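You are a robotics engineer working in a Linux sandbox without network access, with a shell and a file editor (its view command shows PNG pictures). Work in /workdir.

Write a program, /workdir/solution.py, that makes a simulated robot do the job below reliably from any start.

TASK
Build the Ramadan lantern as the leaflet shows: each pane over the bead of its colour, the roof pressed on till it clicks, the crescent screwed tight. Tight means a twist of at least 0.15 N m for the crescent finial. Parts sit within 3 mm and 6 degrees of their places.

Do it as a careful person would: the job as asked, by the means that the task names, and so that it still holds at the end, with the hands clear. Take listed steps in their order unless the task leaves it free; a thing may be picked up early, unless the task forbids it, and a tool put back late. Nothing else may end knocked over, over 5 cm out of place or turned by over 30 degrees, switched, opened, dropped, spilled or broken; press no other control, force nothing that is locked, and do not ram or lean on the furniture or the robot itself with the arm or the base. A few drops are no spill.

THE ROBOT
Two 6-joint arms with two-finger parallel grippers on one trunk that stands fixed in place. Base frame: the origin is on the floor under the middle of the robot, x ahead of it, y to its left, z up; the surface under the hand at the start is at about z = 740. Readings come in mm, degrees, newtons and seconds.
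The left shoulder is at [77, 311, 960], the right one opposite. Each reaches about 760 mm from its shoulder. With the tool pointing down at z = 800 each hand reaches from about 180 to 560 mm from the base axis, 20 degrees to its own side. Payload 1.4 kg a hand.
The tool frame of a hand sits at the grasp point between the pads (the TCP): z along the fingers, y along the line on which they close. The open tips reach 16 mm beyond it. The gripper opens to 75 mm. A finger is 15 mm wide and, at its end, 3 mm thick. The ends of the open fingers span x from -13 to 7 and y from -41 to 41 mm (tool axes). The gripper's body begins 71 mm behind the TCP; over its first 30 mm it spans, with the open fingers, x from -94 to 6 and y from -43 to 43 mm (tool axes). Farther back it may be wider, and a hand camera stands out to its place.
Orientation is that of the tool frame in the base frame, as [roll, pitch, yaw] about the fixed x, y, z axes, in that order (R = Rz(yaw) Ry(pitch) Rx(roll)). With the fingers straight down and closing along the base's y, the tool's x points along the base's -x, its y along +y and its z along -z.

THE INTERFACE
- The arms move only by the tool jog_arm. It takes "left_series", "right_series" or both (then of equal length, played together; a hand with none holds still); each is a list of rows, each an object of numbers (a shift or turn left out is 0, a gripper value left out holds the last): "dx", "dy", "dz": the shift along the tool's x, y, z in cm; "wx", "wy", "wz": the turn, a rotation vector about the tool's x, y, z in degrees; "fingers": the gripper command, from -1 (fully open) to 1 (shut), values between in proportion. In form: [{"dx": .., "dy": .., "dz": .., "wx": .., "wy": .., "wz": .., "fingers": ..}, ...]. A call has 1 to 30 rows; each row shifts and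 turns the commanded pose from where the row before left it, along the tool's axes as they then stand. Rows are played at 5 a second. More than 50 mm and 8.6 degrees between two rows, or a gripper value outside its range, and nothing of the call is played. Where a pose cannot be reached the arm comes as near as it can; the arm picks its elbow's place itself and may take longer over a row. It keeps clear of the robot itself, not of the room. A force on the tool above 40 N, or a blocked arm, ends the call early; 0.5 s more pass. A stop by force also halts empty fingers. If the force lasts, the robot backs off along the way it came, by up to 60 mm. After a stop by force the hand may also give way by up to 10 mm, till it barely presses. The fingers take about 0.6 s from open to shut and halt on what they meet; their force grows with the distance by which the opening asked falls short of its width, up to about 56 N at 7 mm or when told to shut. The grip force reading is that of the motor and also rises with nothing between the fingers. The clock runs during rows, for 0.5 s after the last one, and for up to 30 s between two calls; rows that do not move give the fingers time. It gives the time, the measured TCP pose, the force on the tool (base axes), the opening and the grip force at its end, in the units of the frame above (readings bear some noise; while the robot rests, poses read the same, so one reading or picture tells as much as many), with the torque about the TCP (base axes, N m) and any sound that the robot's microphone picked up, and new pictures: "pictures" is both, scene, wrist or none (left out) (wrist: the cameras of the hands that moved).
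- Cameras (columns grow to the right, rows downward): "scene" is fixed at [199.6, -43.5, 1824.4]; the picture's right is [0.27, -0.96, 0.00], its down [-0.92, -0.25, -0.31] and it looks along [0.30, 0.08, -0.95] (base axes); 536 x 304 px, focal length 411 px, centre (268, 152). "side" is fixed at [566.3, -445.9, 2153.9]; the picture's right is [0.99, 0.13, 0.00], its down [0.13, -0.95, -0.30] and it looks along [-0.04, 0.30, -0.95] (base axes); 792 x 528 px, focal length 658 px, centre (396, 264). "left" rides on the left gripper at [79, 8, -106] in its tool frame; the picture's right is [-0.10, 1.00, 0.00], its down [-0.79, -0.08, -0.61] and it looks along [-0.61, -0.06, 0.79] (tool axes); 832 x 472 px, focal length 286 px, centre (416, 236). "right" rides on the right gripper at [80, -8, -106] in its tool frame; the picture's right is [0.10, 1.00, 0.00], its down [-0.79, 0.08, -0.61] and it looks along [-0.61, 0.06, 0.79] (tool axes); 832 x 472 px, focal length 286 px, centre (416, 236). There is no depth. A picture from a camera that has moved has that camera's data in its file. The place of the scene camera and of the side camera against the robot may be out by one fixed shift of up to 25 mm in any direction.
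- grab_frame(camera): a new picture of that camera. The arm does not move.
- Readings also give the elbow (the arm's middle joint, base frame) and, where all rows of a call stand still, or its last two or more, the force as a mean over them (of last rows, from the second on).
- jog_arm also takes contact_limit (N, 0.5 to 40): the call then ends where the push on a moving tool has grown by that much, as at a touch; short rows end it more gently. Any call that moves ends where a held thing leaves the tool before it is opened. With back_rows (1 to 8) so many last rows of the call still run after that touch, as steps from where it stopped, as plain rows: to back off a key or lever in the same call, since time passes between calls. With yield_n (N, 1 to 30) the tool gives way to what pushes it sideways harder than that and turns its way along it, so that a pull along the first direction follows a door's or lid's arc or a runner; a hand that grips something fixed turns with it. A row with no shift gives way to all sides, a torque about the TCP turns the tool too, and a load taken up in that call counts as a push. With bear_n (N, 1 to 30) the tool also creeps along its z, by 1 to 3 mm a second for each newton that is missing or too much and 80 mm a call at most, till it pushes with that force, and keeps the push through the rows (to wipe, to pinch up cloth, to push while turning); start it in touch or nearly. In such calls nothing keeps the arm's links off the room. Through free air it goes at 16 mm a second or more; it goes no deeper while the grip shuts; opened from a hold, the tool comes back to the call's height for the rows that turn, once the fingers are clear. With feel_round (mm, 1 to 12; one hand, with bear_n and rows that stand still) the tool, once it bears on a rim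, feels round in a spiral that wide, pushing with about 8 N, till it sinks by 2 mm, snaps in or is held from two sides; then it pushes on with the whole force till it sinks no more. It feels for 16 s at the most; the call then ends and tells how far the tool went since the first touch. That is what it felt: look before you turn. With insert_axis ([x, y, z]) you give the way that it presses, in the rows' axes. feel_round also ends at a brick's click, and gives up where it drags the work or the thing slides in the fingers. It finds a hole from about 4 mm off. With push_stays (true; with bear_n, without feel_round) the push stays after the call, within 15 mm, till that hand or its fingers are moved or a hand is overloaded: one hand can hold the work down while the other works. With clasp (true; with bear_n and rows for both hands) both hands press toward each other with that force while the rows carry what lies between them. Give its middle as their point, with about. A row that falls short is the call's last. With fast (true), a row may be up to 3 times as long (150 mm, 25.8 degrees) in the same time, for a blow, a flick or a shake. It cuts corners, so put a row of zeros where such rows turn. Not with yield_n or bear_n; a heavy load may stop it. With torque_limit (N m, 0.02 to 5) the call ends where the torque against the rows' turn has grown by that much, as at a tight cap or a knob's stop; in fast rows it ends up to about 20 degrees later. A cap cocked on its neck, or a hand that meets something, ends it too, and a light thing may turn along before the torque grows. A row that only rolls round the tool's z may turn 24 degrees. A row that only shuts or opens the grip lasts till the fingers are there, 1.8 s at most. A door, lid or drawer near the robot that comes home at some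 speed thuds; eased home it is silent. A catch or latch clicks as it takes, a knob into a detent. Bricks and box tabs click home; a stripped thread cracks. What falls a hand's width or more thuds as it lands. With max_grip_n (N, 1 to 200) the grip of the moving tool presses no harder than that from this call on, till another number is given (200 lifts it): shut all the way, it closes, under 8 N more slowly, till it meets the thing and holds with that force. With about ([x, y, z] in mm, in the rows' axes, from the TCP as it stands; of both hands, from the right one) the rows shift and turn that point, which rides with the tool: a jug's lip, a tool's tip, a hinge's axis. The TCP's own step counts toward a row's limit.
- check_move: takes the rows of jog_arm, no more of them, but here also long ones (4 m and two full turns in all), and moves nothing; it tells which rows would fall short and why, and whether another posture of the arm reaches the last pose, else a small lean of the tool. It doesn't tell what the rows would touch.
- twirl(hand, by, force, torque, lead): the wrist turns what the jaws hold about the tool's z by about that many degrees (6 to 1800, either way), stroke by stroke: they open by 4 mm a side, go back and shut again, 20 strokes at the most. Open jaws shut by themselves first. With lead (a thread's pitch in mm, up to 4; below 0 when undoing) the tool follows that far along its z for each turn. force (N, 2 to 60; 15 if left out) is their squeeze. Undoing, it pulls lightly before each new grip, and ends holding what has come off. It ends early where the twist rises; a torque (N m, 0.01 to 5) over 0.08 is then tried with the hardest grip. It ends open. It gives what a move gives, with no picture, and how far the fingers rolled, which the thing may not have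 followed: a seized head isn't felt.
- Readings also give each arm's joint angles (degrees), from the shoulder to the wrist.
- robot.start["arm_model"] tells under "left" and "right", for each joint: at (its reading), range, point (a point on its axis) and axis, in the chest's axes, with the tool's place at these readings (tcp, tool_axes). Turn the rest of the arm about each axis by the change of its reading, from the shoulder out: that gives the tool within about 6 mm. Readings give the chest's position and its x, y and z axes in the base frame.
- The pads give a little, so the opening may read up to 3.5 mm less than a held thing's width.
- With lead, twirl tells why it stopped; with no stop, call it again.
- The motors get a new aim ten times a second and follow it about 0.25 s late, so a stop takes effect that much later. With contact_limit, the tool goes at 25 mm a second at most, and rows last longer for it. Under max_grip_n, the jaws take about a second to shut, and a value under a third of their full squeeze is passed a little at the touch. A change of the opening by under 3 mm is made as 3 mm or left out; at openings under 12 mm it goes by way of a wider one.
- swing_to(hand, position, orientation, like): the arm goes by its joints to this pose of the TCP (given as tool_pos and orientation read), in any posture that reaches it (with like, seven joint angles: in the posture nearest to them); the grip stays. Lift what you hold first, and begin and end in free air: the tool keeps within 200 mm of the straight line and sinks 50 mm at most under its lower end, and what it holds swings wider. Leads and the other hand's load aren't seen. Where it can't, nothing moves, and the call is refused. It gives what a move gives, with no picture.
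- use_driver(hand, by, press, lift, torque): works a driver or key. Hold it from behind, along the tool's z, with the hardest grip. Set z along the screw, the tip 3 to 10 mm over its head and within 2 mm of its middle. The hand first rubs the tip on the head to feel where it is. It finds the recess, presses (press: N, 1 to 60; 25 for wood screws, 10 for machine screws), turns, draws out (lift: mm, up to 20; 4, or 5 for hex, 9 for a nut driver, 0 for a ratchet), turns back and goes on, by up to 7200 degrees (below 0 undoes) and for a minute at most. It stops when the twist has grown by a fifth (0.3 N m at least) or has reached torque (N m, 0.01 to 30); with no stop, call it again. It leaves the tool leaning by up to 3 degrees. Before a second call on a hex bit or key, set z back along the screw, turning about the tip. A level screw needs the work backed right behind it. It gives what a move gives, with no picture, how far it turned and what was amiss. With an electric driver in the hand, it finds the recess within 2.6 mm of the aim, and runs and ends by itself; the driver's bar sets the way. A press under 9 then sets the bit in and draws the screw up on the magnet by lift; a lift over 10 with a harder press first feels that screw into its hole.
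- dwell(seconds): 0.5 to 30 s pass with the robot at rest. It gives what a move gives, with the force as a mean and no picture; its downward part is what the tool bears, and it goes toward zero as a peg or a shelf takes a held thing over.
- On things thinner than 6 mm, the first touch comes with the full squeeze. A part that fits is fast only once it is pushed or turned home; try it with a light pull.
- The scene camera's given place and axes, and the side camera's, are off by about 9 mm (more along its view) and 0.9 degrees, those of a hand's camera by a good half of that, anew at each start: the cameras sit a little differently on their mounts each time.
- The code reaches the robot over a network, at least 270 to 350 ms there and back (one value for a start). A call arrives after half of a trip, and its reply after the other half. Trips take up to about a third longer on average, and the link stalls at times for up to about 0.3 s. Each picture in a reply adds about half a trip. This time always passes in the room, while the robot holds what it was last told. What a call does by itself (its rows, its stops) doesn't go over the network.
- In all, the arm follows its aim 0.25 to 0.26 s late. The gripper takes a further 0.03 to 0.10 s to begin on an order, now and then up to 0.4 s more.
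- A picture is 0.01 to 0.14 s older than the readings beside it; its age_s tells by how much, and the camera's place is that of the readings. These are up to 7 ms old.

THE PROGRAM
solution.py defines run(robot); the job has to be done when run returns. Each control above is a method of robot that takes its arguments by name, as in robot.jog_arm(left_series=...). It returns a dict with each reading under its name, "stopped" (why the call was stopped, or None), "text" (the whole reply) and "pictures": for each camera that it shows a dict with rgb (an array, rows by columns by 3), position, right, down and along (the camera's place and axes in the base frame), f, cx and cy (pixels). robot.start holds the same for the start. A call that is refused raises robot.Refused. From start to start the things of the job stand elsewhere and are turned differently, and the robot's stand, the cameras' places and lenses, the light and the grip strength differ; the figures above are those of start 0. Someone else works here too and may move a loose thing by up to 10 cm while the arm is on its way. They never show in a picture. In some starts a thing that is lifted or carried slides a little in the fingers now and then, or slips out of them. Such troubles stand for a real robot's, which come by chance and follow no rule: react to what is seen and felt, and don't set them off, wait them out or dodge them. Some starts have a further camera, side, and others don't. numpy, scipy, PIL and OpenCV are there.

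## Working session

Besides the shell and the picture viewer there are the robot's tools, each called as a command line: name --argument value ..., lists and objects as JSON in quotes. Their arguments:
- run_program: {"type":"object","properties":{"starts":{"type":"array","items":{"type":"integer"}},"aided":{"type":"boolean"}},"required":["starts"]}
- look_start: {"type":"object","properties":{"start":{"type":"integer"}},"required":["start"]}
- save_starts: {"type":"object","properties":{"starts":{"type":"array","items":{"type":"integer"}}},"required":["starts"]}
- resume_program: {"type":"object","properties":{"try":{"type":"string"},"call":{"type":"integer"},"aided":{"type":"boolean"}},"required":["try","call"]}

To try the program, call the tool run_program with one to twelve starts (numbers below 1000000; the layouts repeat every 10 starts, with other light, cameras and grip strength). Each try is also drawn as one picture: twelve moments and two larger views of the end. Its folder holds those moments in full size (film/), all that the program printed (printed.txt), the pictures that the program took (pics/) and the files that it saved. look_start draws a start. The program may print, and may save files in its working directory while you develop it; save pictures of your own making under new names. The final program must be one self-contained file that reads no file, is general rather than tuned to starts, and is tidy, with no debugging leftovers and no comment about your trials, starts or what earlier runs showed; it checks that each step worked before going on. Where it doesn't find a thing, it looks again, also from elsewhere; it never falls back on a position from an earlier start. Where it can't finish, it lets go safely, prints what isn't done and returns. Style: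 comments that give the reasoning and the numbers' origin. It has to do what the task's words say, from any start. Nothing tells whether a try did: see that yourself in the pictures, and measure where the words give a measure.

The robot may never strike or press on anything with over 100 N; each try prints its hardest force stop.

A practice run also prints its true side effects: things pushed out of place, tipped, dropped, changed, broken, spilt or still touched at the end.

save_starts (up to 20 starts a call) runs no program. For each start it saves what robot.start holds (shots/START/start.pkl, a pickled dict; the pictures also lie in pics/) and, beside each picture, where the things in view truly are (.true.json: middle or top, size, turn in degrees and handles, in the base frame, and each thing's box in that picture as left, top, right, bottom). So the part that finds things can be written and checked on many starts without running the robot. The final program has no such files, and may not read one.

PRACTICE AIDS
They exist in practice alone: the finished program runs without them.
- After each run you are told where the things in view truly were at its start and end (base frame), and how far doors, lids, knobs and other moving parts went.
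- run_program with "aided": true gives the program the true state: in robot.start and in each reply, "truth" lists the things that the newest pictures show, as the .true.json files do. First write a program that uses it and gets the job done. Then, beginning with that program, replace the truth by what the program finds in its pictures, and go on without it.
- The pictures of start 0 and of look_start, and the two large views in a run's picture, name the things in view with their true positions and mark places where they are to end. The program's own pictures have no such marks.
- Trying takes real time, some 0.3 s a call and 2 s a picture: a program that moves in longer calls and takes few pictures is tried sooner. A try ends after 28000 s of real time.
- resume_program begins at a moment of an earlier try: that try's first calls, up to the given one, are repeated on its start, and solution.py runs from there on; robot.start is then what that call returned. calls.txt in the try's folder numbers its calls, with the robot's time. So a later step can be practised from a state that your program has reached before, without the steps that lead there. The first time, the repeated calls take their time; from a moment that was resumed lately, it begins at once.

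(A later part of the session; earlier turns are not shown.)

```bash
cd /workdir/dev; sed -n 1,470p src/e_job.py
```

```text
# ---------------------------------------------------------------- the parts

ROUND = tuple(range(0, 360, 15))


def stances(shape, height, yaws=(0,), tilts=(0,), rolls=(0,)):
    """Poses of a shape with its middle over the origin, so high above the table."""
    return [shift(0, 0, TABLE + height) @ rz(yaw) @ ry(tilt) @ rz(roll) @ shift(*-shape.middle)
            for yaw in yaws for tilt in tilts for roll in rolls]


@dataclass(eq=False)
class Part:
    shape: Shape
    side: int               # 1 or -1: whether it is looked for on the left or on the right first
    rests: list             # (shape as it shows, stances, doubt): first as it is laid out, then as it may fall
    grips: tuple            # the TCP's height on it, best first
    width: float            # what the fingers read on it
    opening: float
    force: float
    pitches: tuple          # of the tool against its axis, as suit it best; 180 is straight down
    entry: float            # its foot's height in the lantern where it first has to fit
    sure: float = 0.65      # the least score of a fit that is trusted; the plainer the shape, the more it needs
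    bite: float = 9         # how far below that it is surely in
    fence: float = 0        # the height in the lantern that the fingertips must stay above
    turns: tuple = ROUND    # about its axis, that leave it the same
    sides: tuple = ROUND    # from which it can be gripped


# The boards are 12 thick. Loose parts lie on them, beside them or across an edge, so they are sought at half that.
LOOSE = (8, 8, 8, 20, 20, 25)
CANDLE_PART = Part(CANDLE, 1, [(HELD_UP_CANDLE, stances(CANDLE, 55), (8, 8, 8, 4, 4, 1)),
                               (CANDLE, stances(CANDLE, 16, ROUND, (90,)) + stances(CANDLE, 30, ROUND[::2], (65,)), LOOSE)],
                   grips=(76,), width=19.5, opening=44, force=15, pitches=(160,), entry=46, sure=0.75)
# A pane is taken by the upper corners of its rim, which stand over the posts till it is three quarters in.
PANE_PARTS = {colour: Part(pane, 1, [(RACKED_PANES[colour], stances(pane, 63, range(0, 180, 12)), (8, 8, 8, 4, 4, 8)),
                                     (pane, stances(pane, 8, ROUND, (90,), (90,)) + stances(pane, 30, ROUND, (65,), (90,))
                                      + stances(pane, 48, ROUND, (35,), (90,)), LOOSE)],
                           grips=(96, 84), width=51, opening=68, force=20, pitches=(155,), entry=POST_TOP, sure=0.6,
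                           fence=POST_TOP + 3, turns=(0, 180), sides=(90, 270)) for colour, pane in PANES.items()}
ROOF_PART = Part(ROOF, -1, [(ROOF, stances(ROOF, 65, range(0, 60, 8)), (15, 15, 15, 8, 8, 8)),
                            (ROOF, stances(ROOF, 32, ROUND, (118,), (0, 30)), LOOSE)],
                 grips=(58,), width=46.5, opening=70, force=200, pitches=(165,), entry=POST_TOP, bite=5, turns=ROUND[::4])
DOME_PART = Part(DOME, -1, [(DOME, stances(DOME, 29) + stances(DOME, 29, ROUND[::3], (21,)), (8, 8, 8, 12, 12, 1)),
                            (DOME, stances(DOME, 31, ROUND[::2], (70, 110, 150)), (8, 8, 8, 20, 20, 1))],
                 grips=(19,), width=55.5, opening=75, force=25, pitches=(150,), entry=ROOF_SEAT + STUD_TIP)
FINIAL_PART = Part(FINIAL, -1, [(FINIAL, stances(FINIAL, 15, range(0, 360, 20), (90, 112), (0, 55, 90, 125)), LOOSE),
                                (FINIAL, stances(FINIAL, 33, ROUND[:12:2]), LOOSE)],
                   grips=(8,), width=23.6, opening=46, force=40, pitches=(110, 250), entry=ROOF_SEAT + STUD_TIP)


# ---------------------------------------------------------------- the job

CLUTTER = TABLE + 130  # nothing that is laid out stands higher than the frame's posts
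RAILS = TABLE + 32     # the top of the panes' rack
# Where the left arm looks for things; the right arm's places mirror them. The table stands between two walls,
# so none of them takes the wrist farther out than the hands are at the start.
STATIONS = ((490, 330), (520, 400), (500, 150), (320, 220), (350, 380), (590, 300), (420, 0))
# Here, with one face toward the left shoulder, that arm reaches all six faces and both arms reach the crescent.
WORKPLACE = shift(303, 18, TABLE) @ rz(40)
LIFT, HOVER = 35, 20  # clear of the rack's slots, which are 20 deep; and over the place where a part enters
SECOND_AIMS = ((0, 0), (0, 0), (1.6, 0), (-1.6, 0), (0, 1.4), (0, -1.4), (3, 0), (-3, 0))


def outlook(target, distance, azimuth, elevation):
    """The tool pose whose camera sees a point from so far, in the part of its picture that the fingers leave free."""
    return shift(*target) @ rz(azimuth) @ ry(90 + elevation) @ shift(0, 0, -distance) @ ry(17) @ shift(-80, 0, 106)


def higher(T, rise):
    return shift(0, 0, rise) @ T


def end_over(part, pose):
    return pose @ about(part.shape.middle, ry(180))


class Job:
    def __init__(self, robot):
        self.left, self.right = Arm(robot, 'left'), Arm(robot, 'right')
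        self.arm = self.right            # the one at work; the other is parked, unless it watches
        self.watch = None                # then this turns what it sees into the terms of the one at work
        self.lantern = copy.copy(FRAME)  # grows as parts are put on
        self.top = POST_TOP
        self.frame = None                # where the lantern stands
        self.stand = 0                   # counts its moves
        self.beads = np.zeros((3, 3))    # how often each pair of faces showed each colour
        self.last_place = None           # where the part in work was last known to be
        self.spilt = set()               # the kinds of which one may have fallen
        self.lay = None                  # how it lay when it was taken
        self.neighbours = []             # (shape, pose) of what stands near a fallen part

    # -- getting about

    def raised(self, T, height):
        """T with hand and load above a height, drawn back and tipped as far as the arm needs to reach that."""
        arm, points = self.arm, self.arm.points()
        if apply(T, points)[:, 2].min() > height:
            return T
        outward, q, ways = unit([*(T[:2, 3] - arm.base[:2]), 0]), arm.joints_of(T)[0], []
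        for eased in (1, 0.85, 0.7, 0.4):  # a wrist near its limits is straightened on the way
            start = axes(*arm.pose_of(q * [1, 1, 1, 1, eased, eased])[:3, :3].T, T[:3, 3])
            for back, tip in itertools.product((0, 40, 80, 130), (0, 10, -15, 20, -30, 30, 45)):
                way = shift(*-outward * back) @ about(T[:3, 3], turn(*np.cross(outward, UP) * tip)) @ start
                ways.append(higher(way, height - apply(way, points)[:, 2].min()))
                if arm.room(ways[-1]) > 4:
                    return ways[-1]
        return max(ways, key=arm.room)

    def travel(self, target, **options):
        """Goes up, across and down to a pose."""
        height = CLUTTER
        if self.frame is not None:
            line = np.linspace(self.arm.tool[:2, 3], target[:2, 3], 20)
            if np.linalg.norm(line - self.frame[:2, 3], axis=1).min() < 220:  # the hand reaches 130 about its TCP
                height = max(height, TABLE + self.top)
        self.arm.go(self.raised(self.arm.tool, height + 18), self.raised(target, height + 18), target, **options)

    def park(self):
        self.travel(shift(260, 1.2 * self.arm.base[1], 1030) @ ry(160))

    @property
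    def other(self):
        return self.right if self.arm is self.left else self.left

    def use(self, arm):
        """Changes arms. Each sees the lantern up to 2 cm from where the other does, so the new one looks for itself."""
        if arm is not self.arm:
            self.park()
            self.arm = arm
            if self.frame is not None:
                self.get_bearings()

    def gap(self, T, points=BULK):
        """How near the hand's body at T, and further points of the tool, come to the lantern and the neighbours."""
        gaps = [np.inf]
        for shape, pose in self.neighbours + [(self.lantern, self.frame)] * (self.frame is not None):
            seen = inverse(pose) @ T
            if norm((T - pose)[:2, 3]) < 300:
                gaps += [shape.gaps(apply(seen, points)).min(), BODY.gaps(apply(inverse(seen), shape.points())).min()]
        return min(gaps)

    def view(self):
        """The newest picture of the work; a part in the fingers is measured in it."""
        arm = self.arm
        if self.watch is None:
            view = arm.view()
        else:
            self.other.reply['pictures'] = None
            view = self.other.view()
            view.camera = self.watch @ view.camera
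            view.blockers = [(shape, self.watch @ T) for shape, T in view.blockers] + [(hand_shape(arm.width), arm.tool)]
        if arm.part:
            self.measure_load(view)
            view.blockers.append((arm.part.shape, arm.tool @ arm.held))
        return view

    def measure_load(self, view):
        """Finds the part in the fingers. It may have slid down, or swung about the line of the grip."""
        arm, tool, dice = self.arm, self.arm.tool, np.random.default_rng(0)

        def fit(T):
            return view.fit(arm.part.shape, T, 4, (2, 1.5, 2, 2, 5, 3), pivot=inverse(T) @ tool)

        best = first = fit(tool @ arm.gripped)
        if first.score < min(0.93, arm.hold_score - 0.04):
            scatter = (3, 0, 3, 0, 8, 0) if self.watch is None else (7, 7, 5, 2, 6, 2)
            fits = [fit(higher(tool @ step(dice.normal(0, 1, 6) * scatter) @ arm.gripped, -slid))
                    for slid in (-5, 0, 6, 12, 18) * 12]
            found = best_fit(f for f in fits if f.count > 0.8 * first.count)
            if found.score > max(0.5, first.score + 0.03):
                arm.gripped = inverse(tool) @ found.pose
                best = fit(found.pose)
            arm.hold_score = max(best.score, 0.6)
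        if best.score > 0.5:
            arm.held = inverse(tool) @ best.pose
        log('held', best.score, best.count, best is first, amounts(arm.held @ inverse(arm.gripped)))

    def look_at(self, point, distance, azimuth=0.0, elevation=55):
        """Takes a picture of a point, as nearly from the side asked as reach and the things about allow."""
        arm, points = self.arm, self.arm.points()
        changes = sorted(itertools.product((0, 30, 60, 100, 150), (0, -12, 12, -24, 24, 35), (0, 0.3, 0.6, 1)),
                         key=lambda change: change[0] / 60 + abs(change[1]) / 12 + change[2] * (abs(azimuth) + 1) / 20)
        for farther, steeper, less in changes:
            T = outlook(point, distance + farther, heading(point - arm.base) + azimuth * (1 - less), elevation + steeper)
            if arm.part:  # the load fills the picture's middle
                T = T @ shift(0, 0.4 * distance * arm.left, 0)
            if arm.room(T) > 6 and apply(T, points)[:, 2].min() > CLUTTER + 10 and self.gap(T, points) > 30:
                self.travel(T, width=None if arm.part else 6, pictures='wrist')
                return self.view()
        return None

    # -- the frame

    def level(self, T):
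        """A seen pose of the lantern stood upright on the table. Its top, where the work is, keeps its place."""
        return shift(*apply(T, self.top * UP)[:2], TABLE) @ rz(heading(T[:, 0]))

    def find_lantern(self, view, guess, radius=120):
        """The lantern in a picture: at the guess, or else wherever it has been moved within the radius."""
        fit = view.refit(self.lantern, guess, (8, 8, 8, 2, 2, 3), good=0.72, tries=4)
        if fit.score < 0.72 or fit.count < 100:
            poses = view.search(self.lantern, stances(FRAME, POST_TOP / 2, range(0, 60, 6)), guess[:2, 3], radius)
            fits = [view.fit(self.lantern, T, 6, (20, 20, 20, 5, 5, 6)) for T in poses]
            found = best_fit(f for f in fits if f.count > 150 and angle(f.pose[:3, 2], UP) < 10)
            if found.score > max(0.64, fit.score + 0.05):
                # Its edges look the same every 60 degrees; beads and panes tell the faces apart.
                turns = [found.pose @ rz(a) for a in range(0, 360, 60)]
                pose = max(turns, key=lambda T: view.colours(self.lantern, T).sum() - angle(T[:3, 0], guess[:3, 0]) / 90)
                fit = view.fit(self.lantern, pose, 1.5)
        log('lantern', fit.score, fit.count, '' if fit.pose is None else show(fit.pose))
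        if fit.score < 0.6 or fit.count < 100:
            return NO_FIT
        if self.frame is not None and norm(fit.pose[:2, 3] - self.frame[:2, 3]) > 25:
            self.moved()
        self.frame = self.level(fit.pose)
        return fit

    def follow_lantern(self, view):
        """The lantern's pose as a near picture shows it. With little of it in view, its last place counts for much."""
        fit = view.fit(self.lantern, self.frame, 4, (3.5, 3.5, 2.5, 0.8, 0.8, 1.5), pivot=shift(0, 0, self.top))
        log('follow', fit.score, fit.count, '' if fit.pose is None else show(fit.pose))
        if fit.count < 100:
            return fit.pose if fit.score > 0.65 else self.frame
        if fit.score < 0.65:
            stand, fit = self.stand, self.find_lantern(view, self.frame)
            if fit.pose is None:
                self.seek_lantern()
            if fit.pose is None or stand != self.stand:
                raise Failed('the lantern is not where it was')
        self.frame = self.level(fit.pose)
        return fit.pose

    def moved(self):
        self.stand += 1
        self.beads[:] = 0

    def seek_lantern(self):
        """Looks for the lantern from well above, first where it last stood, then all over the table's middle."""
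        places = [] if self.frame is None else [self.frame[:2, 3]]
        for place in places + [(490, -50), (380, -50), (480, -200), (480, 120), (330, -150), (580, -50)]:
            point = np.array([*place, TABLE + 60])
            view = self.look_at(point, 380, 0, 50)
            guess = shift(*place, TABLE) if self.frame is None else self.frame
            if view and self.find_lantern(view, guess, 200).score > 0.64:
                return
        raise Failed('the lantern frame was not found')

    def sight(self, azimuth, elevation, distance):
        """One more view of the frame, to learn the arm's errors and the beads' colours."""
        arm, view = self.arm, self.look_at(apply(self.frame, FRAME.middle), distance, azimuth, elevation)
        fit = self.find_lantern(view, self.frame) if view else NO_FIT
        if fit.pose is None:
            return self.seek_lantern()
        view.blockers.append((self.lantern, fit.pose))
        for face, colour in itertools.product(range(6), range(3)):
            self.beads[face % 3, colour] += view.share(bead(GLASS[colour]), fit.pose @ rz(60 * face))
        seen = inverse(view.camera) @ fit.pose
        arm.calibrate(seen, fit.info, self.stand)
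        self.frame = self.level(arm.tool @ arm.mount @ seen)
        log('errors', arm.errors, show(arm.tool @ arm.mount @ seen))

    def get_bearings(self):
        """Looks at the lantern; an arm needs three different views before its errors are known."""
        for view in ((0, 50, 320), (45 * self.arm.left, 45, 280), (-40 * self.arm.left, 60, 280))[:max(1, 3 - len(self.arm.sightings))]:
            self.sight(*view)

    def astray(self):
        """How far the frame stands from the workplace, and the turn that it lacks."""
        return norm((WORKPLACE - self.frame)[:3, 3]), wrap(heading(WORKPLACE[:, 0]) - heading(self.frame[:, 0]), 60)

    def plan_pull(self, arm):
        """The merit of an arm's best grasp on a post, that grasp, and how far toward the workplace it can pull.

        The fingers close across one face, between its outer lip and the next face's inner one. That is
        the post's narrowest width, 15, so it does not twist in them.
        """
        pull, options = (WORKPLACE - self.frame)[:3, 3], []
        for face, x, way, pitch in itertools.product(range(0, 360, 60), (27, -27), (0, 180), range(125, 171, 5)):
            grasp = rz(face) @ shift(x, 49.5, 112) @ rz(way) @ ry(pitch)
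            T = self.frame @ grasp
            taking = min(arm.room(T), arm.room(higher(T, 45)), 12)
            if taking > 0:
                taking = min(taking, self.gap(T))
                cost = 0.1 * angle(pull, T[:3, 3] - apply(self.frame, 112 * UP)) + 0.1 * angle(T[:3, 2], -UP)
                for share in (1, 0.4):
                    goal = shift(*share * pull) @ self.frame @ rz(share * self.astray()[1])
                    merit = min(taking, arm.room(goal @ grasp))
                    options.append((merit - 30 * (merit < 2) - cost - 12 * (1 - share), grasp, goal))
        return max(options, key=lambda option: option[0], default=(-np.inf, None, None))

    def draw_frame(self):
        """Pulls the frame by a post toward the workplace, with the arm that suits it better."""
        free = [arm for arm in (self.arm, self.other) if not arm.part]
        self.use(max(free, key=lambda arm: self.plan_pull(arm)[0] + 5 * (arm is self.arm)))
        arm = self.arm
        merit, grasp, goal = self.plan_pull(arm)
        log('merit', merit, arm.side)
        if grasp is None:
            raise Failed('the frame stands out of reach')
        self.travel(higher(self.frame @ grasp, 45), width=42, pictures='wrist')
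        target = self.follow_lantern(self.view()) @ grasp
        arm.go(higher(target, 35), pace=0.4)
        arm.settle(ZERO, target[:3, 3] + 35 * UP, 2)
        arm.go(target, pace=0.3)
        arm.hold(width=0, max_grip_n=200)
        try:
            if not 11 < arm.width < 19:
                raise Failed('the post was missed')
            held, end = inverse(arm.tool) @ self.frame, goal @ inverse(self.frame) @ arm.tool
            # Pulled flat, so high up, it would tip; an upward pull takes load off its leading edge.
            arm.go(higher(arm.tool, 12), higher(end, 12), pace=0.34)
            arm.go(end, pace=0.2)
            self.frame = self.level(arm.tool @ held)
        finally:
            self.moved()
            arm.let_go(42)
            arm.go(higher(arm.tool, 45))

    def bring_frame(self):
        for leeway in (1, 1, 1, 1.5, 2):
            if (np.abs(self.astray()) < leeway * np.array([20, 12])).all():
                return
            with self.retrying('bringing the frame near'):
                self.draw_frame()
            self.get_bearings()

    def set_up_frame(self):
        """Finds the frame, brings it in reach and returns the first of the two opposite faces for each colour."""
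        self.use(self.right)
        self.seek_lantern()
        self.get_bearings()
        self.bring_frame()
        self.use(self.right)
        for view in ((-60, 45, 280), (50, 65, 260), (10, 35, 300)):
            self.sight(*view)
        self.use(self.left)
        for view in ((20, 70, 230), (60, 45, 280), (-50, 65, 260), (0, 40, 280)):
            self.sight(*view)
            totals = sorted((self.beads[order, range(3)].sum(), order) for order in itertools.permutations(range(3)))
            if totals[-1][0] > totals[-2][0] + 1.5:
                log('beads', self.beads.round(1).tolist())
                return dict(zip(GLASS, totals[-1][1]))
        raise Failed('the beads could not be told apart')

    # -- finding a part

    def matches(self, view, rests, place, radius, known=None):
        """All fits of a part near a place, scored by edges and colour; known is a pose that it was seen in before."""
        for shape, poses, doubt in rests:
            starts = view.search(shape, poses, place, radius, 12)
            if known is not None and min(angle(T[:3, 2], known[:3, 2]) for T in poses) < 40:
                starts += [known, *view.search(shape, [shift(*-np.array(place)) @ known], place, radius, 1)]
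            for fit in (view.fit(shape, T, 6, doubt) for T in starts):
                middle = apply(fit.pose, shape.middle) if fit.count >= 45 else None
                if middle is not None and TABLE - 25 < middle[2] < TABLE + 100 and norm((middle - self.frame[:3, 3])[:2]) > 70:
                    yield fit._replace(score=fit.score * min(1, view.share(shape, fit.pose) / 0.45) * min(1, fit.count / 70)
                                       - (known is not None) * max(0, norm(middle[:2] - place) - 25) / 100)

    def survey(self, views, middle):
        """Notes the parts that stand round a fallen one, so that the hand keeps clear of them."""
        self.neighbours, middles = [], [middle]
        for view, part in itertools.product(views, (*PANE_PARTS.values(), CANDLE_PART, ROOF_PART, DOME_PART)):
            for fit in self.matches(view, part.rests[:1], middle[:2], 150):
                place = apply(fit.pose, part.shape.middle)
                if fit.score > part.sure and min(norm(place - other) for other in middles) > 20:
                    self.neighbours.append((part.shape, fit.pose))
                    middles.append(place)
        log('neighbours', [(shape.name, show(T)) for shape, T in self.neighbours])

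    def spot(self, view, part, place, radius, fallen, known=None):
        """The part's best fit in a picture."""
        view.blockers.append((self.lantern, self.frame))
        fits = list(self.matches(view, part.rests[:1 + fallen], place, radius, known))
        # Of two panes the nearer one comes first: it can be gripped more steeply, as the nearer face needs.
        good = [fit for fit in fits if fit.score > 0.8 and known is None and part.fence]
        if good:
            nearest = min(norm(fit.pose[:3, 3] - self.arm.base) for fit in good)
            fits = [fit for fit in good if norm(fit.pose[:3, 3] - self.arm.base) < nearest + 20]
        fit = best_fit(fits)
        if fit.score > 0 and (part.fence or part is CANDLE_PART):
            fit = fit._replace(pose=self.right_way_up(view, part, fit.pose, known))
        log('spot', part.shape.name, fit.score, fit.count, '' if fit.pose is None else show(fit.pose))
        return fit

    def right_way_up(self, view, part, pose, known):
        """A pane's top is whichever end is higher; a fallen candle's is where the wick shows."""
        def merit(T):
            if part.fence or abs(T[2, 2]) > 0.9:
                return T[2, 2]
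            wick = view.fit(WICK, T, 1.5, (0.5, 0.5, 0.5, 0.2, 0.2, 0.2))
            log('wick', wick.score, wick.count)
            return (wick.score if wick.count else 0.4) + (0 if known is None else 0.15 * T[:3, 2] @ known[:3, 2])

        return max(pose, end_over(part, pose), key=merit)

    def hunt(self, part):
        """Searches the table till a nearer look confirms the part. The arm that found it is then the one at work."""
        hint = self.last_place
        side = part.side if hint is None else hint[1]
        if hint is not None:
            self.spilt.add(part)
        for turn_round, arm in enumerate((self.left, self.right)[::1 if side > 0 else -1] * 2):
            self.use(arm)
            fallen = part in self.spilt or turn_round > 1
            for place in [hint] * (hint is not None and turn_round == 0) + [(x, y * arm.left) for x, y in STATIONS]:
                far = self.look_at(np.array([*place, TABLE + 30]), 330)
                fit = self.spot(far, part, place, 240, fallen) if far else NO_FIT
                if fit.score > part.sure - 0.15:
                    middle = apply(fit.pose, part.shape.middle)
                    near = self.look_at(middle, 220, 0, 60)
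                    if near:
                        fit = self.spot(near, part, middle[:2], 0, fallen, fit.pose)
                    if fit.score > part.sure:
                        if fallen:
                            self.survey(filter(None, (near, far)), apply(fit.pose, part.shape.middle))
                        return fit.pose
        raise Lost('it was not found')

    # -- choosing a grasp

    def release(self, part, seat, held):
        """How well the arm manages to put a part in a seat, and how far above the seat it lets go."""
        T, hand = self.frame @ seat @ inverse(held), np.r_[BULK, fingers(part.opening)[8:], fingers(part.width)[8:]]
        entering = self.arm.ease(higher(T, part.entry + HOVER - seat[2, 3]))
        least = max(0, part.fence - apply(seat @ inverse(held), fingers(part.width))[:, 2].min())
        # A pane that is 25 in slides down its grooves by itself, but the less it falls the better.
        for rise in np.arange(least, max(least + 1, part.fence - seat[2, 3] - 28), 16):
            merit = min(entering, self.arm.ease(higher(T, rise)), 20 - 0.3 * (rise - least))
            if merit > 0:
                merit = min(merit, 2 * self.gap(higher(T, rise), hand) - 6)
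            if merit > 3 or entering < 0:
                break
        return merit, rise

    def best_turn(self, part, seat, held):
        """Of the turns in which the part fits its seat, the one that the arm manages best, and how well."""
        return max(((self.release(part, seat @ rz(a), held)[0], seat @ rz(a)) for a in part.turns), key=lambda entry: entry[0])

    def grasps(self, part, pose, like):
        """The grasps that the arm can make on a part where it lies: their ease and cost, and the grasp in its axes."""
        arm, hand, shut = self.arm, np.r_[BULK, fingers(part.opening)], fingers(part.width)
        floor = apply(pose, part.shape.marks[:, 0])[:, 2].min()
        first = heading(pose[2]) if part.turns is ROUND else 0  # a round part can be gripped dead level
        for grip, side, pitch in itertools.product(part.grips, part.sides, range(50, 311, 5)):
            grasp = shift(0, 0, grip) @ rz(first + side) @ ry(pitch)
            T = pose @ grasp
            if T[2, 2] > -0.6:
                continue
            # The tips reach 16 beyond the TCP, so on a low part the hand stays back.
            back = max(0, (floor + (0 if part.fence else 1.5) - apply(T, shut)[:, 2].min()) / -T[2, 2])
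            T, grasp = T @ shift(0, 0, -back), grasp @ shift(0, 0, -back)
            if apply(T, BULK)[:, 2].min() < max(RAILS + 4, T[2, 3] + 10) or arm.room(T) < 2:
                continue
            if part.shape.gaps(apply(grasp, PAD)).min() > 2.5 or part.shape.gaps(apply(grasp, np.r_[BULK, shut[8:]])).min() < 0:
                continue
            gap = min(self.gap(higher(T, rise), hand) for rise in (0, 45, 90))
            cost = 0.15 * min(abs(pitch - best) for best in part.pitches) + 0.4 * back + 4 * part.grips.index(grip)
            cost += 0.6 * max(0, 18 - gap)  # things seen from another posture may be a centimetre off
            if like is not None:
                cost += 0.1 * min(30, norm(amounts(inverse(like) @ T)[3:]))
            if gap > 6:
                yield min(arm.ease(T), arm.ease(higher(T, 45))), cost, (grip, side % part.turns[1], pitch), grasp, pose

    def plan(self, part, pose, seat, placings, like=None):
        """The merit of the grasp that best suits both where a part lies and its seat, that grasp, and the part's pose.

        Below zero it serves for taking only. placings keeps what was worked out for the seat.
```

```bash
cd /workdir/dev; sed -n 471,910p src/e_job.py
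```

```text
        """
        options, best = list(self.grasps(part, pose, like)), (-np.inf, None, pose)
        if part.fence and pose[2, 2] < 0.5:  # either end of a lying pane may become its top
            options += self.grasps(part, end_over(part, pose), like)
        for taking, cost, key, grasp, pose in sorted(options, key=lambda option: option[1] - option[0]):
            if taking > 0 and 50 + taking - cost > best[0]:
                if key not in placings:
                    placings[key] = self.best_turn(part, seat, inverse(grasp))[0]
                merit = 50 + min(taking, placings[key]) - cost if placings[key] > 2 else taking - cost - 20
                best = max(best, (merit, grasp, pose), key=lambda entry: entry[0])
        return best

    # -- taking a part and laying it down

    def take(self, part, pose, seat):
        """Comes over the part, looks again from there, and lifts it."""
        arm, placings, target, gap = self.arm, {}, None, None
        for _ in range(6):
            merit, grasp, pose = self.plan(part, pose, seat, placings, target)
            if grasp is None:
                raise Failed('it lies out of reach')
            target = pose @ grasp
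            off = amounts(inverse(arm.tool) @ higher(target, arm.tool[2, 3] - target[2, 3]))
            log('plan', merit, angle(grasp[:3, 2], UP), off)
            if gap == 22 and norm(off[:3]) < 6 and norm(off[3:]) < 6:
                break
            if gap and norm(off[:3]) < 20 and norm(off[3:]) < 15:
                gap = 22
                arm.go(higher(target, max(gap, arm.tool[2, 3] - target[2, 3] - 8)), higher(target, gap), pace=0.5, pictures='wrist')
            else:
                gap = 45
                self.travel(higher(target, gap), width=part.opening, pictures='wrist')
            self.last_place = apply(pose, part.shape.middle)[:2]
            fit = self.spot(arm.view(), part, self.last_place, 0, True, pose)
            if fit.score < part.sure - 0.1:
                raise Failed('it is no longer where it was')
            pose = fit.pose
        arm.go(higher(target, 15), pace=0.3)
        arm.settle(ZERO, target[:3, 3] + 14 * UP, 1.5)
        # A flat pane is only 4 high, about the error in height, so there the tips go down till they touch.
        flat = part.fence and apply(pose, part.shape.marks[:, 0])[:, 2].min() > apply(target, fingers(0))[:, 2].min() - 3
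        short = arm.sink(ZERO, target[:3, 3] - 7 * flat * UP)
        held = inverse(arm.tool) @ (higher(pose, min(short - 7, 4)) if flat else pose)
        if part.shape.gaps(apply(inverse(held), PAD)).min() > 6:
            raise Failed('something is in the way of the fingers')
        if flat:
            arm.press(ZERO, -6 * UP)
        arm.hold(width=0, max_grip_n=part.force)
        log('grip', short, arm.width, apply(held, part.grips[0] * UP))
        if abs(arm.width - part.width) > 4:
            arm.let_go(part.opening)
            raise Failed('the fingers missed it')
        arm.part, arm.hold_score, self.lay = part, 1.0, pose
        arm.held = arm.gripped = shift(0, -apply(held, part.grips[0] * UP)[1]) @ held  # the fingers centre it
        arm.go(higher(arm.tool, LIFT), pace=0.25)

    def lay_aside(self, seat):
        """Sets the part down on a free spot, upright or as it lay before, so that it can be taken to suit its seat.

        If there is no such spot, it goes back where it came from.
        """
        arm, part, placings, options = self.arm, self.arm.part, {}, []
        around = np.array([320, 230 * arm.left, TABLE])
        view = self.look_at(around, 330, 0, 65) or self.view()
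        view.blockers.append((self.lantern, self.frame))
        spots = sorted((around + (x, y, 0) for x in range(-40, 121, 40) for y in range(-80, 121, 40)),
                       key=lambda spot: view.clutter(spot, 55) + norm(spot - around) / 2000)
        lay = shift(*-apply(self.lay, part.shape.middle)[:2]) @ self.lay
        lay = higher(lay, TABLE - apply(lay, part.shape.marks[:, 0])[:, 2].min())
        lays = ([lay] if lay[2, 2] < 0.4 else []) + ([] if part.fence else [shift(0, 0, TABLE)])
        for spot, lay, yaw in itertools.product(spots[:4], lays, ROUND[::2]):
            pose = shift(*spot[:2]) @ rz(yaw) @ lay
            T = pose @ inverse(arm.held)
            lowest = min(apply(T, BULK), key=lambda point: point[2])
            if min(arm.room(T), arm.room(higher(T, 45)), self.gap(T) - 15, lowest[2] - TABLE - 15) > 4:
                clutter = view.clutter(spot, 55) + view.clutter([*lowest[:2], TABLE], 55)
                options.append((self.plan(part, pose, seat, placings)[0] - 60 * clutter, pose))
        merit, pose = max(options, key=lambda option: option[0], default=(0, self.lay))
        log('aside', merit, show(pose))
        target = pose @ inverse(arm.held)
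        self.travel(higher(target, 40))
        arm.go(higher(target, 16), pace=0.3)
        arm.sink(ZERO, target[:3, 3] - 20 * UP)
        self.last_place = apply(pose, part.shape.middle)[:2]
        arm.let_go(part.opening)
        arm.go(higher(arm.tool, 45), pace=0.5)

    # -- putting a part in its place

    def post_watcher(self, part, seat):
        """Sets the other hand where its camera shows the part meet the lantern, from 35 degrees off a pane's face."""
        worker, frame, stand = self.arm, self.frame, self.stand
        self.use(self.other)
        over = higher(self.frame @ seat, part.entry - seat[2, 3] + HOVER)
        self.neighbours = [(part.shape, over), (BODY, over @ inverse(worker.held))]
        facing = heading(over[:, 1]) - heading(over[:3, 3] - self.arm.base)
        view = self.look_at(over[:3, 3], 300, min(wrap(facing + 35, 180), wrap(facing - 35, 180), key=abs), 35)
        seen = self.find_lantern(view, self.frame).pose if view else None
        self.neighbours = []
        if seen is None or stand != self.stand:
            raise Failed('the lantern is not where it was')
        self.arm, self.frame, self.watch = worker, frame, frame @ inverse(seen)
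        worker.hold_score = 1.0

    def end_watch(self):
        if self.watch is not None:
            worker, self.arm, self.watch = self.arm, self.other, None
            try:
                self.park()
            finally:
                self.arm = worker

    def hover(self, part, seat):
        """Brings the part over its seat. Where hand and part hide the lantern, that is looked at from both sides first."""
        arm, rise = self.arm, part.entry - seat[2, 3] + HOVER
        # A pane that was picked up lying is held from the side, and the hand's camera then looks over the lantern.
        _, down, ahead = apply(inverse(arm.mount), arm.held[:3, 3])
        if -down > 0.58 * ahead and part.fence:
            self.post_watcher(part, seat)
        over, stand, tops = higher(self.frame @ seat, rise) @ inverse(arm.held), self.stand, []
        self.travel(over, pictures='wrist')
        view = self.view()
        if len(view.edges(self.lantern, self.frame)[0]) >= 110:
            return view

        def merit(offset):
            T = shift(*offset) @ over
            upper = view.edges(self.lantern, shift(*-offset) @ self.frame)[0][:, 2] > self.top - 110
            return upper.sum() - 0.6 * norm(offset) + 100 * min(0, arm.room(T) - 3, self.gap(T, arm.points()) - 12)

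        for side in (0, 180):
            turns = heading(over[:, 1]) + side + np.arange(-75, 76, 25)
            offset = max((apply(rz(a), [r, 0, z]) for a in turns for r in (40, 65, 90) for z in (3, 20)), key=merit)
            log('aside', merit(offset), offset)
            if merit(offset) > -50:
                arm.go(over, shift(*offset) @ over, pictures='wrist')
                if self.find_lantern(self.view(), self.frame).pose is not None:
                    tops.append(self.frame[:2, 3])
        if not tops or stand != self.stand or norm(tops[0] - tops[-1]) > 7:
            self.seek_lantern()
            raise Failed('the lantern is not where it was')
        self.frame = shift(*(tops[0] - tops[-1]) / 2) @ self.frame
        arm.go(higher(self.frame @ seat, rise) @ inverse(arm.held), pictures='wrist')
        return self.view()

    def enter(self, part, seat):
        """Looks and corrects till the part has gone in. Returns the seat's pose as this posture sees it."""
        arm, view, over = self.arm, self.hover(part, seat), part.entry - seat[2, 3]
        stops, touching, clear = [], False, 6
        for _ in range(20):
            place, foot = self.follow_lantern(view) @ seat, arm.held[:3, 3]
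            error = amounts(inverse(place) @ arm.tool @ arm.held)
            gap = error[2] - over
            log('enter', gap, error)
            # A picture gives the depth to 3 mm; against an earlier miss the arm's readings give it to 1.
            if touching and norm(error[:2]) < 4.5 and (gap < -0.6 * part.bite or arm.tool[2, 3] < max(stops) - 3.5):
                return place
            # After a miss the aim is varied, mostly along the camera's view, where one picture tells least.
            along = rz(heading(place[:3, 3] - view.camera[:3, 3]))
            aim = shift(*apply(along, [*SECOND_AIMS[len(stops) % len(SECOND_AIMS)], 0])) @ place @ shift(0, 0, over)
            crooked = norm(error[3:5] if part.turns is ROUND else error[3:]) > 2
            if touching or gap < 0:
                clear, touching = max(6, gap + 5), False
                arm.go(higher(arm.tool, clear - gap), aim @ shift(0, 0, clear) @ inverse(arm.held), pace=0.3, pictures='wrist')
            elif crooked or gap > clear + 6 or norm(error[:2]) > 6:
                arm.go(aim @ shift(0, 0, clear) @ inverse(arm.held), pace=0.36, pictures='wrist')
            else:
                arm.settle(foot, apply(aim, (clear - 2) * UP))
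                short = arm.sink(foot, apply(aim, -part.bite * UP))
                log('sunk', short, (inverse(aim) @ arm.tool @ arm.held)[:3, 3])
                stops, touching = stops + [arm.tool[2, 3]], True
            view = self.view()
        raise Failed('it would not go in')

    def put(self, part, seat):
        arm = self.arm
        place = self.enter(part, seat)
        end = place @ shift(0, 0, self.release(part, seat, arm.held)[1])
        if (arm.tool @ arm.held)[2, 3] - end[2, 3] > 10:
            arm.go(end @ shift(0, 0, 5) @ inverse(arm.held), pace=0.25)
        short = arm.sink(arm.held[:3, 3], end[:3, 3])
        log('down', short, amounts(inverse(end) @ arm.tool @ arm.held))
        # The roof rests up to 6 high on its catches. A pane that has strayed sideways is beside its grooves.
        if short > 6 + 2 * (part is ROOF_PART) or norm((end - arm.tool @ arm.held)[:2, 3]) > 6:
            arm.go(higher(end, part.entry - seat[2, 3] + 10) @ inverse(arm.held), pace=0.3)
            raise Failed('it stuck on its way down')
        if part is ROOF_PART:
            self.press_home()
        arm.let_go(part.opening)
        self.top = max(self.top, seat[2, 3] + 2 * part.shape.middle[2])
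        # A hand that came from the side leaves that way; the others go straight up.
        back = arm.tool @ shift(0, 0, -45)
        arm.go(back if arm.tool[2, 2] > -0.6 and arm.room(back) > 0 else higher(arm.tool, 30), pace=0.4)
        self.end_watch()

    def press_home(self):
        """Presses the roof on, ever harder, till it is heard to click; the robot stops itself at 40 N."""
        arm = self.arm
        foot = arm.held[:3, 3]
        for force in range(6, 40, 4):
            clicked = self.clicked()
            arm.press(foot, -force * UP)
            log('press', force, apply(arm.tool, foot), arm.reply[arm.side + '_ft_force'], arm.heard)
            if clicked:
                break
        arm.press(foot, ZERO)
        if not self.clicked():
            arm.go(higher(arm.tool, 20), pace=0.3)
            raise Failed('it did not click')

    def clicked(self):
        return any(sound in self.arm.heard for sound in ('snap', 'click'))

    def push_down(self, seat, rise):
        """Pushes a pane that hangs in its grooves home with the shut fingertips."""
        arm, top = self.arm, self.frame @ seat @ shift(0, 0, PANE_HEIGHT)
        T = max((top @ rz(side) @ ry(pitch) @ shift(0, 0, -16) for side in (90, 270) for pitch in range(150, 211, 10)),
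                key=lambda T: min(arm.ease(T), arm.ease(higher(T, rise + 20)), self.gap(T)) + 20 * -T[2, 2])
        self.travel(higher(T, rise + 20), width=0)
        arm.sink(16 * UP, top[:3, 3])
        arm.go(higher(T, rise + 20), pace=0.4)

    def inspect(self, part, seat, azimuth=0.0):
        """Looks at the part's seat from the side. Returns the part's pose in the lantern, or None if it is not there."""
        # The roof hides the posts' tops, so the frame's foot has to be in its picture too.
        middle = apply(self.frame, 85 * UP) if part is ROOF_PART else apply(self.frame @ seat, part.shape.middle)
        facing = wrap(heading((self.frame @ seat)[:, 1]) - heading(middle - self.arm.base), 180)
        azimuth += 0.6 * facing if part.fence else 0
        bare, self.lantern = self.lantern, self.lantern.joined(part.shape, seat, edges=False)
        try:
            for more, distance in ((0, 220), (30, 260), (-30, 260)):
                view = self.look_at(middle, distance + 50 * (part is ROOF_PART), azimuth + more, 55 if seat[2, 3] < ROOF_SEAT else 30)
                frame = self.find_lantern(view, self.frame).pose if view else None
                if frame is None:
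                    self.seek_lantern()
                    continue
                view.blockers.append((bare, frame))
                yaws = range(0, 180, 20) if part is FINIAL_PART else (0,)
                fits = [view.fit(part.shape, frame @ higher(seat, rise) @ rz(yaw), 3, (1, 1, 4, 1, 1, 2 + 2 * len(yaws)))
                        for rise in (0, -6, 6, 14, 24, *range(34, 85 * (part.fence > 0), 10)) for yaw in yaws]
                fit = best_fit(fits)
                log('inspect', fit.score, fit.count, '' if fit.pose is None else (round(float(view.share(part.shape, fit.pose)), 2),
                    amounts(inverse(frame @ seat) @ fit.pose)))
                if fit.score > 0.5 and view.share(part.shape, fit.pose) > 0.3:
                    return inverse(frame) @ fit.pose
            return None
        finally:
            self.lantern = bare

    def seated(self, part, seat):
        """Whether pictures show the part down in its seat. If so, it counts as part of the lantern from now on."""
        for azimuth in (0, 20, -20, 40):
            found = self.inspect(part, seat, azimuth)
            if found is None:
                return False
            rise = found[2, 3] - seat[2, 3]
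            if rise < 3.5 or part is FINIAL_PART:  # that one is still to be turned
                if part is not FINIAL_PART:
                    self.lantern = self.lantern.joined(part.shape, seat, edges=part in (ROOF_PART, DOME_PART))
                return True
            if part.fence:
                with self.retrying('pushing the pane home'):
                    self.push_down(seat, rise)
        raise Lost('it stays too high')

    @contextlib.contextmanager
    def retrying(self, what):
        """Catches a failed try and backs the hand off, ready for the next one."""
        try:
            yield
        except Failed as trouble:
            print(f'{what}: {trouble}; trying again')
            arm = self.arm
            with contextlib.suppress(Failed):
                if arm.part:
                    arm.check_load()
                    if not arm.part:
                        self.last_place = arm.tool[:2, 3]
                arm.go(higher(arm.tool, 30), pace=0.4)
            with contextlib.suppress(Failed):
                self.end_watch()

    def mount(self, part, seats):
        """Fetches a part and puts it in the first of the seats that suits, till a picture shows it there.

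        That seat is struck off the list.
        """
        self.last_place, self.neighbours = None, []
        for _ in range(10):
            with self.retrying(part.shape.name):
                if self.top == POST_TOP and self.astray()[0] > 45:
                    self.bring_frame()
                if self.other.part:
                    self.use(self.other)
                if not self.arm.part:
                    pose = self.hunt(part)
                    self.take(part, pose, next((s for s in seats[:-1] if self.plan(part, pose, s, {})[0] > 0), seats[-1]))
                for choice, seat in enumerate(seats):
                    merit, turned = self.best_turn(part, seat, self.arm.held)
                    log('turn', merit, choice)
                    if merit >= 1:
                        break
                else:
                    self.lay_aside(seats[-1])
                    continue
                self.arm.heard = ''
                self.put(part, turned)
                self.last_place = self.frame[:2, 3]
                if not self.seated(part, turned):
                    raise Failed('it is not in its place')
                del seats[choice]
                return
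        raise Lost('it could not be put in its place')

    # -- the crescent

    def screw(self, finial):
        """Turns the crescent down its thread by half turns, then tightens it. finial is its pose in the lantern."""
        arm, centre, tilt = self.arm, apply(self.frame, NUT_GRIP * UP), 0
        ahead = heading(centre - arm.base)

        def grip(azimuth, rise=0.0):
            # Leaning by 13 degrees keeps the wrist in reach all the way round; higher up it has to lean more.
            return shift(*centre + rise * UP) @ rz(ahead) @ ry(-tilt) @ rz(azimuth) @ ry(167 - 0.3 * max(rise, 0))

        def sweep(end, rise=0.0):
            start = wrap(heading(arm.tool[:, 1]) - 90 - ahead)
            return [grip(azimuth, rise) for azimuth in np.linspace(start, end, 7)[1:]]

        tilt = np.clip(4 - arm.room(grip(90)), 0, 8)  # far out, the pads have to take up a slant
        self.travel(grip(0, 68), width=50, pictures='wrist')
        for rise in (30, 0):
            centre = apply(self.follow_lantern(self.view()), NUT_GRIP * UP)
            arm.go(grip(0, arm.tool[2, 3] - centre[2]), grip(0, rise), pace=0.36, pictures='wrist')
        # The fingers take the nut on both sides of the crescent's plate.
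        azimuth = wrap(heading((self.frame @ finial)[:, 0]) - ahead, 180)
        try:
            for _ in range(24):
                azimuth += 180 * (azimuth < -75)
                arm.hold(width=50)
                arm.go(*sweep(azimuth))
                arm.settle(ZERO, centre, 1.2)
                arm.hold(width=0, max_grip_n=40)
                if abs(arm.width - FINIAL_PART.width) > 4:
                    raise Failed('the fingers missed the nut')
                snug = arm.go(*sweep(-90, -3), torque_limit=0.15)
                log('stroke', snug, arm.width, arm.reply[arm.side + '_wrist_torque'], arm.reply[arm.side + '_ft_force'], arm.tool[:3, 3] - centre)
                if snug and self.tighten(centre):
                    return
                azimuth = wrap(heading(arm.tool[:, 1]) - 90 - ahead)
            raise Failed('it did not get tight')
        finally:
            arm.let_go(50)
            arm.go(*sweep(0), grip(0, 68), pace=0.7)

    def tighten(self, centre):
        """Turns on in small steps till the twist reads twice what is asked, as friction is in the reading too.

        The twist grows by 0.017 N m a degree, and the whole lantern turns along from 0.45 N m on.
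        """
        arm, twists = self.arm, [0.0]
        for _ in range(14):
            aim = about(centre, rz(-2)) @ arm.aim
            if abs(arm.joints_of(aim)[0][5]) > JOINT_SPANS[5]:
                break
            arm.play(arm.bridge(arm.joints_of(aim)[0], 3), max_grip_n=200)
            twists.append(arm.reply[arm.side + '_wrist_torque'][2])
            if min(twists[-2:]) > 0.32:
                break
        log('twists', twists)
        arm.press(ZERO, ZERO)
        return sorted(twists)[-2:][0] > 0.24

    def screw_tight(self):
        """Screws the crescent on with the nearer arm, till it is tight and a picture shows it down on the dome."""
        tight = False
        for _ in range(6):
            with self.retrying('screwing the crescent'):
                self.use(min((self.left, self.right), key=lambda arm: norm(self.frame[:3, 3] - arm.base) - 25 * (arm is self.arm)))
                finial = self.inspect(FINIAL_PART, shift(0, 0, FINIAL_SEAT))
                if tight and finial is not None and finial[2, 3] < FINIAL_SEAT + 3:
                    return
                tight = False
                if finial is None:
                    self.mount(FINIAL_PART, [shift(0, 0, FINIAL_START)])
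                    continue
                self.screw(finial)
                tight = True
        raise Lost('it could not be screwed tight')

    # -- the leaflet

    def build(self, todo):
        """Works through the leaflet, striking each step off the list as it is done."""
        for arm in (self.right, self.left):
            arm.find_camera()
        self.use(self.left)
        for _ in range(3):
            with self.retrying('setting up the frame'):
                faces = self.set_up_frame()
                break
        else:
            raise Lost('the frame could not be set up')
        for colour, face in faces.items():
            for half in (0, 180):
                self.lantern = self.lantern.joined(bead(colour), rz(60 * face + half), edges=False)
        steps = [(CANDLE_PART, [shift(0, 0, FLOOR)]),
                 *((PANE_PARTS[colour], [rz(60 * face + half) @ shift(0, PANE_APOTHEM, FLOOR) for half in (0, 180)])
                   for colour, face in faces.items()),
                 (ROOF_PART, [shift(0, 0, ROOF_SEAT)]), (DOME_PART, [shift(0, 0, DOME_SEAT)]),
                 (FINIAL_PART, [shift(0, 0, FINIAL_START)])]
        for part, seats in steps:
            seats.sort(key=lambda seat: (self.frame @ seat)[0, 3])
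            while seats:
                self.mount(part, seats)
                todo.pop(0)
        self.screw_tight()
        todo.pop(0)

    def clear_away(self):
        """Sets down whatever is still held and takes the hand away."""
        with contextlib.suppress(Failed):
            if self.arm.part:
                self.lay_aside(shift(0, 0, FLOOR))
        with contextlib.suppress(Failed):
            self.park()


def run(robot):
    job = Job(robot)
    todo = ['candle', *(f'{colour} pane' for colour in GLASS for _ in range(2)), 'roof', 'dome', 'crescent', 'screwing']
    try:
        job.build(todo)
        print('The lantern is built.')
    except (Failed, Lost) as trouble:
        print(f'Stopped at the {todo[0]}: {trouble}. Not done: {", ".join(todo)}.')
    job.clear_away()
```

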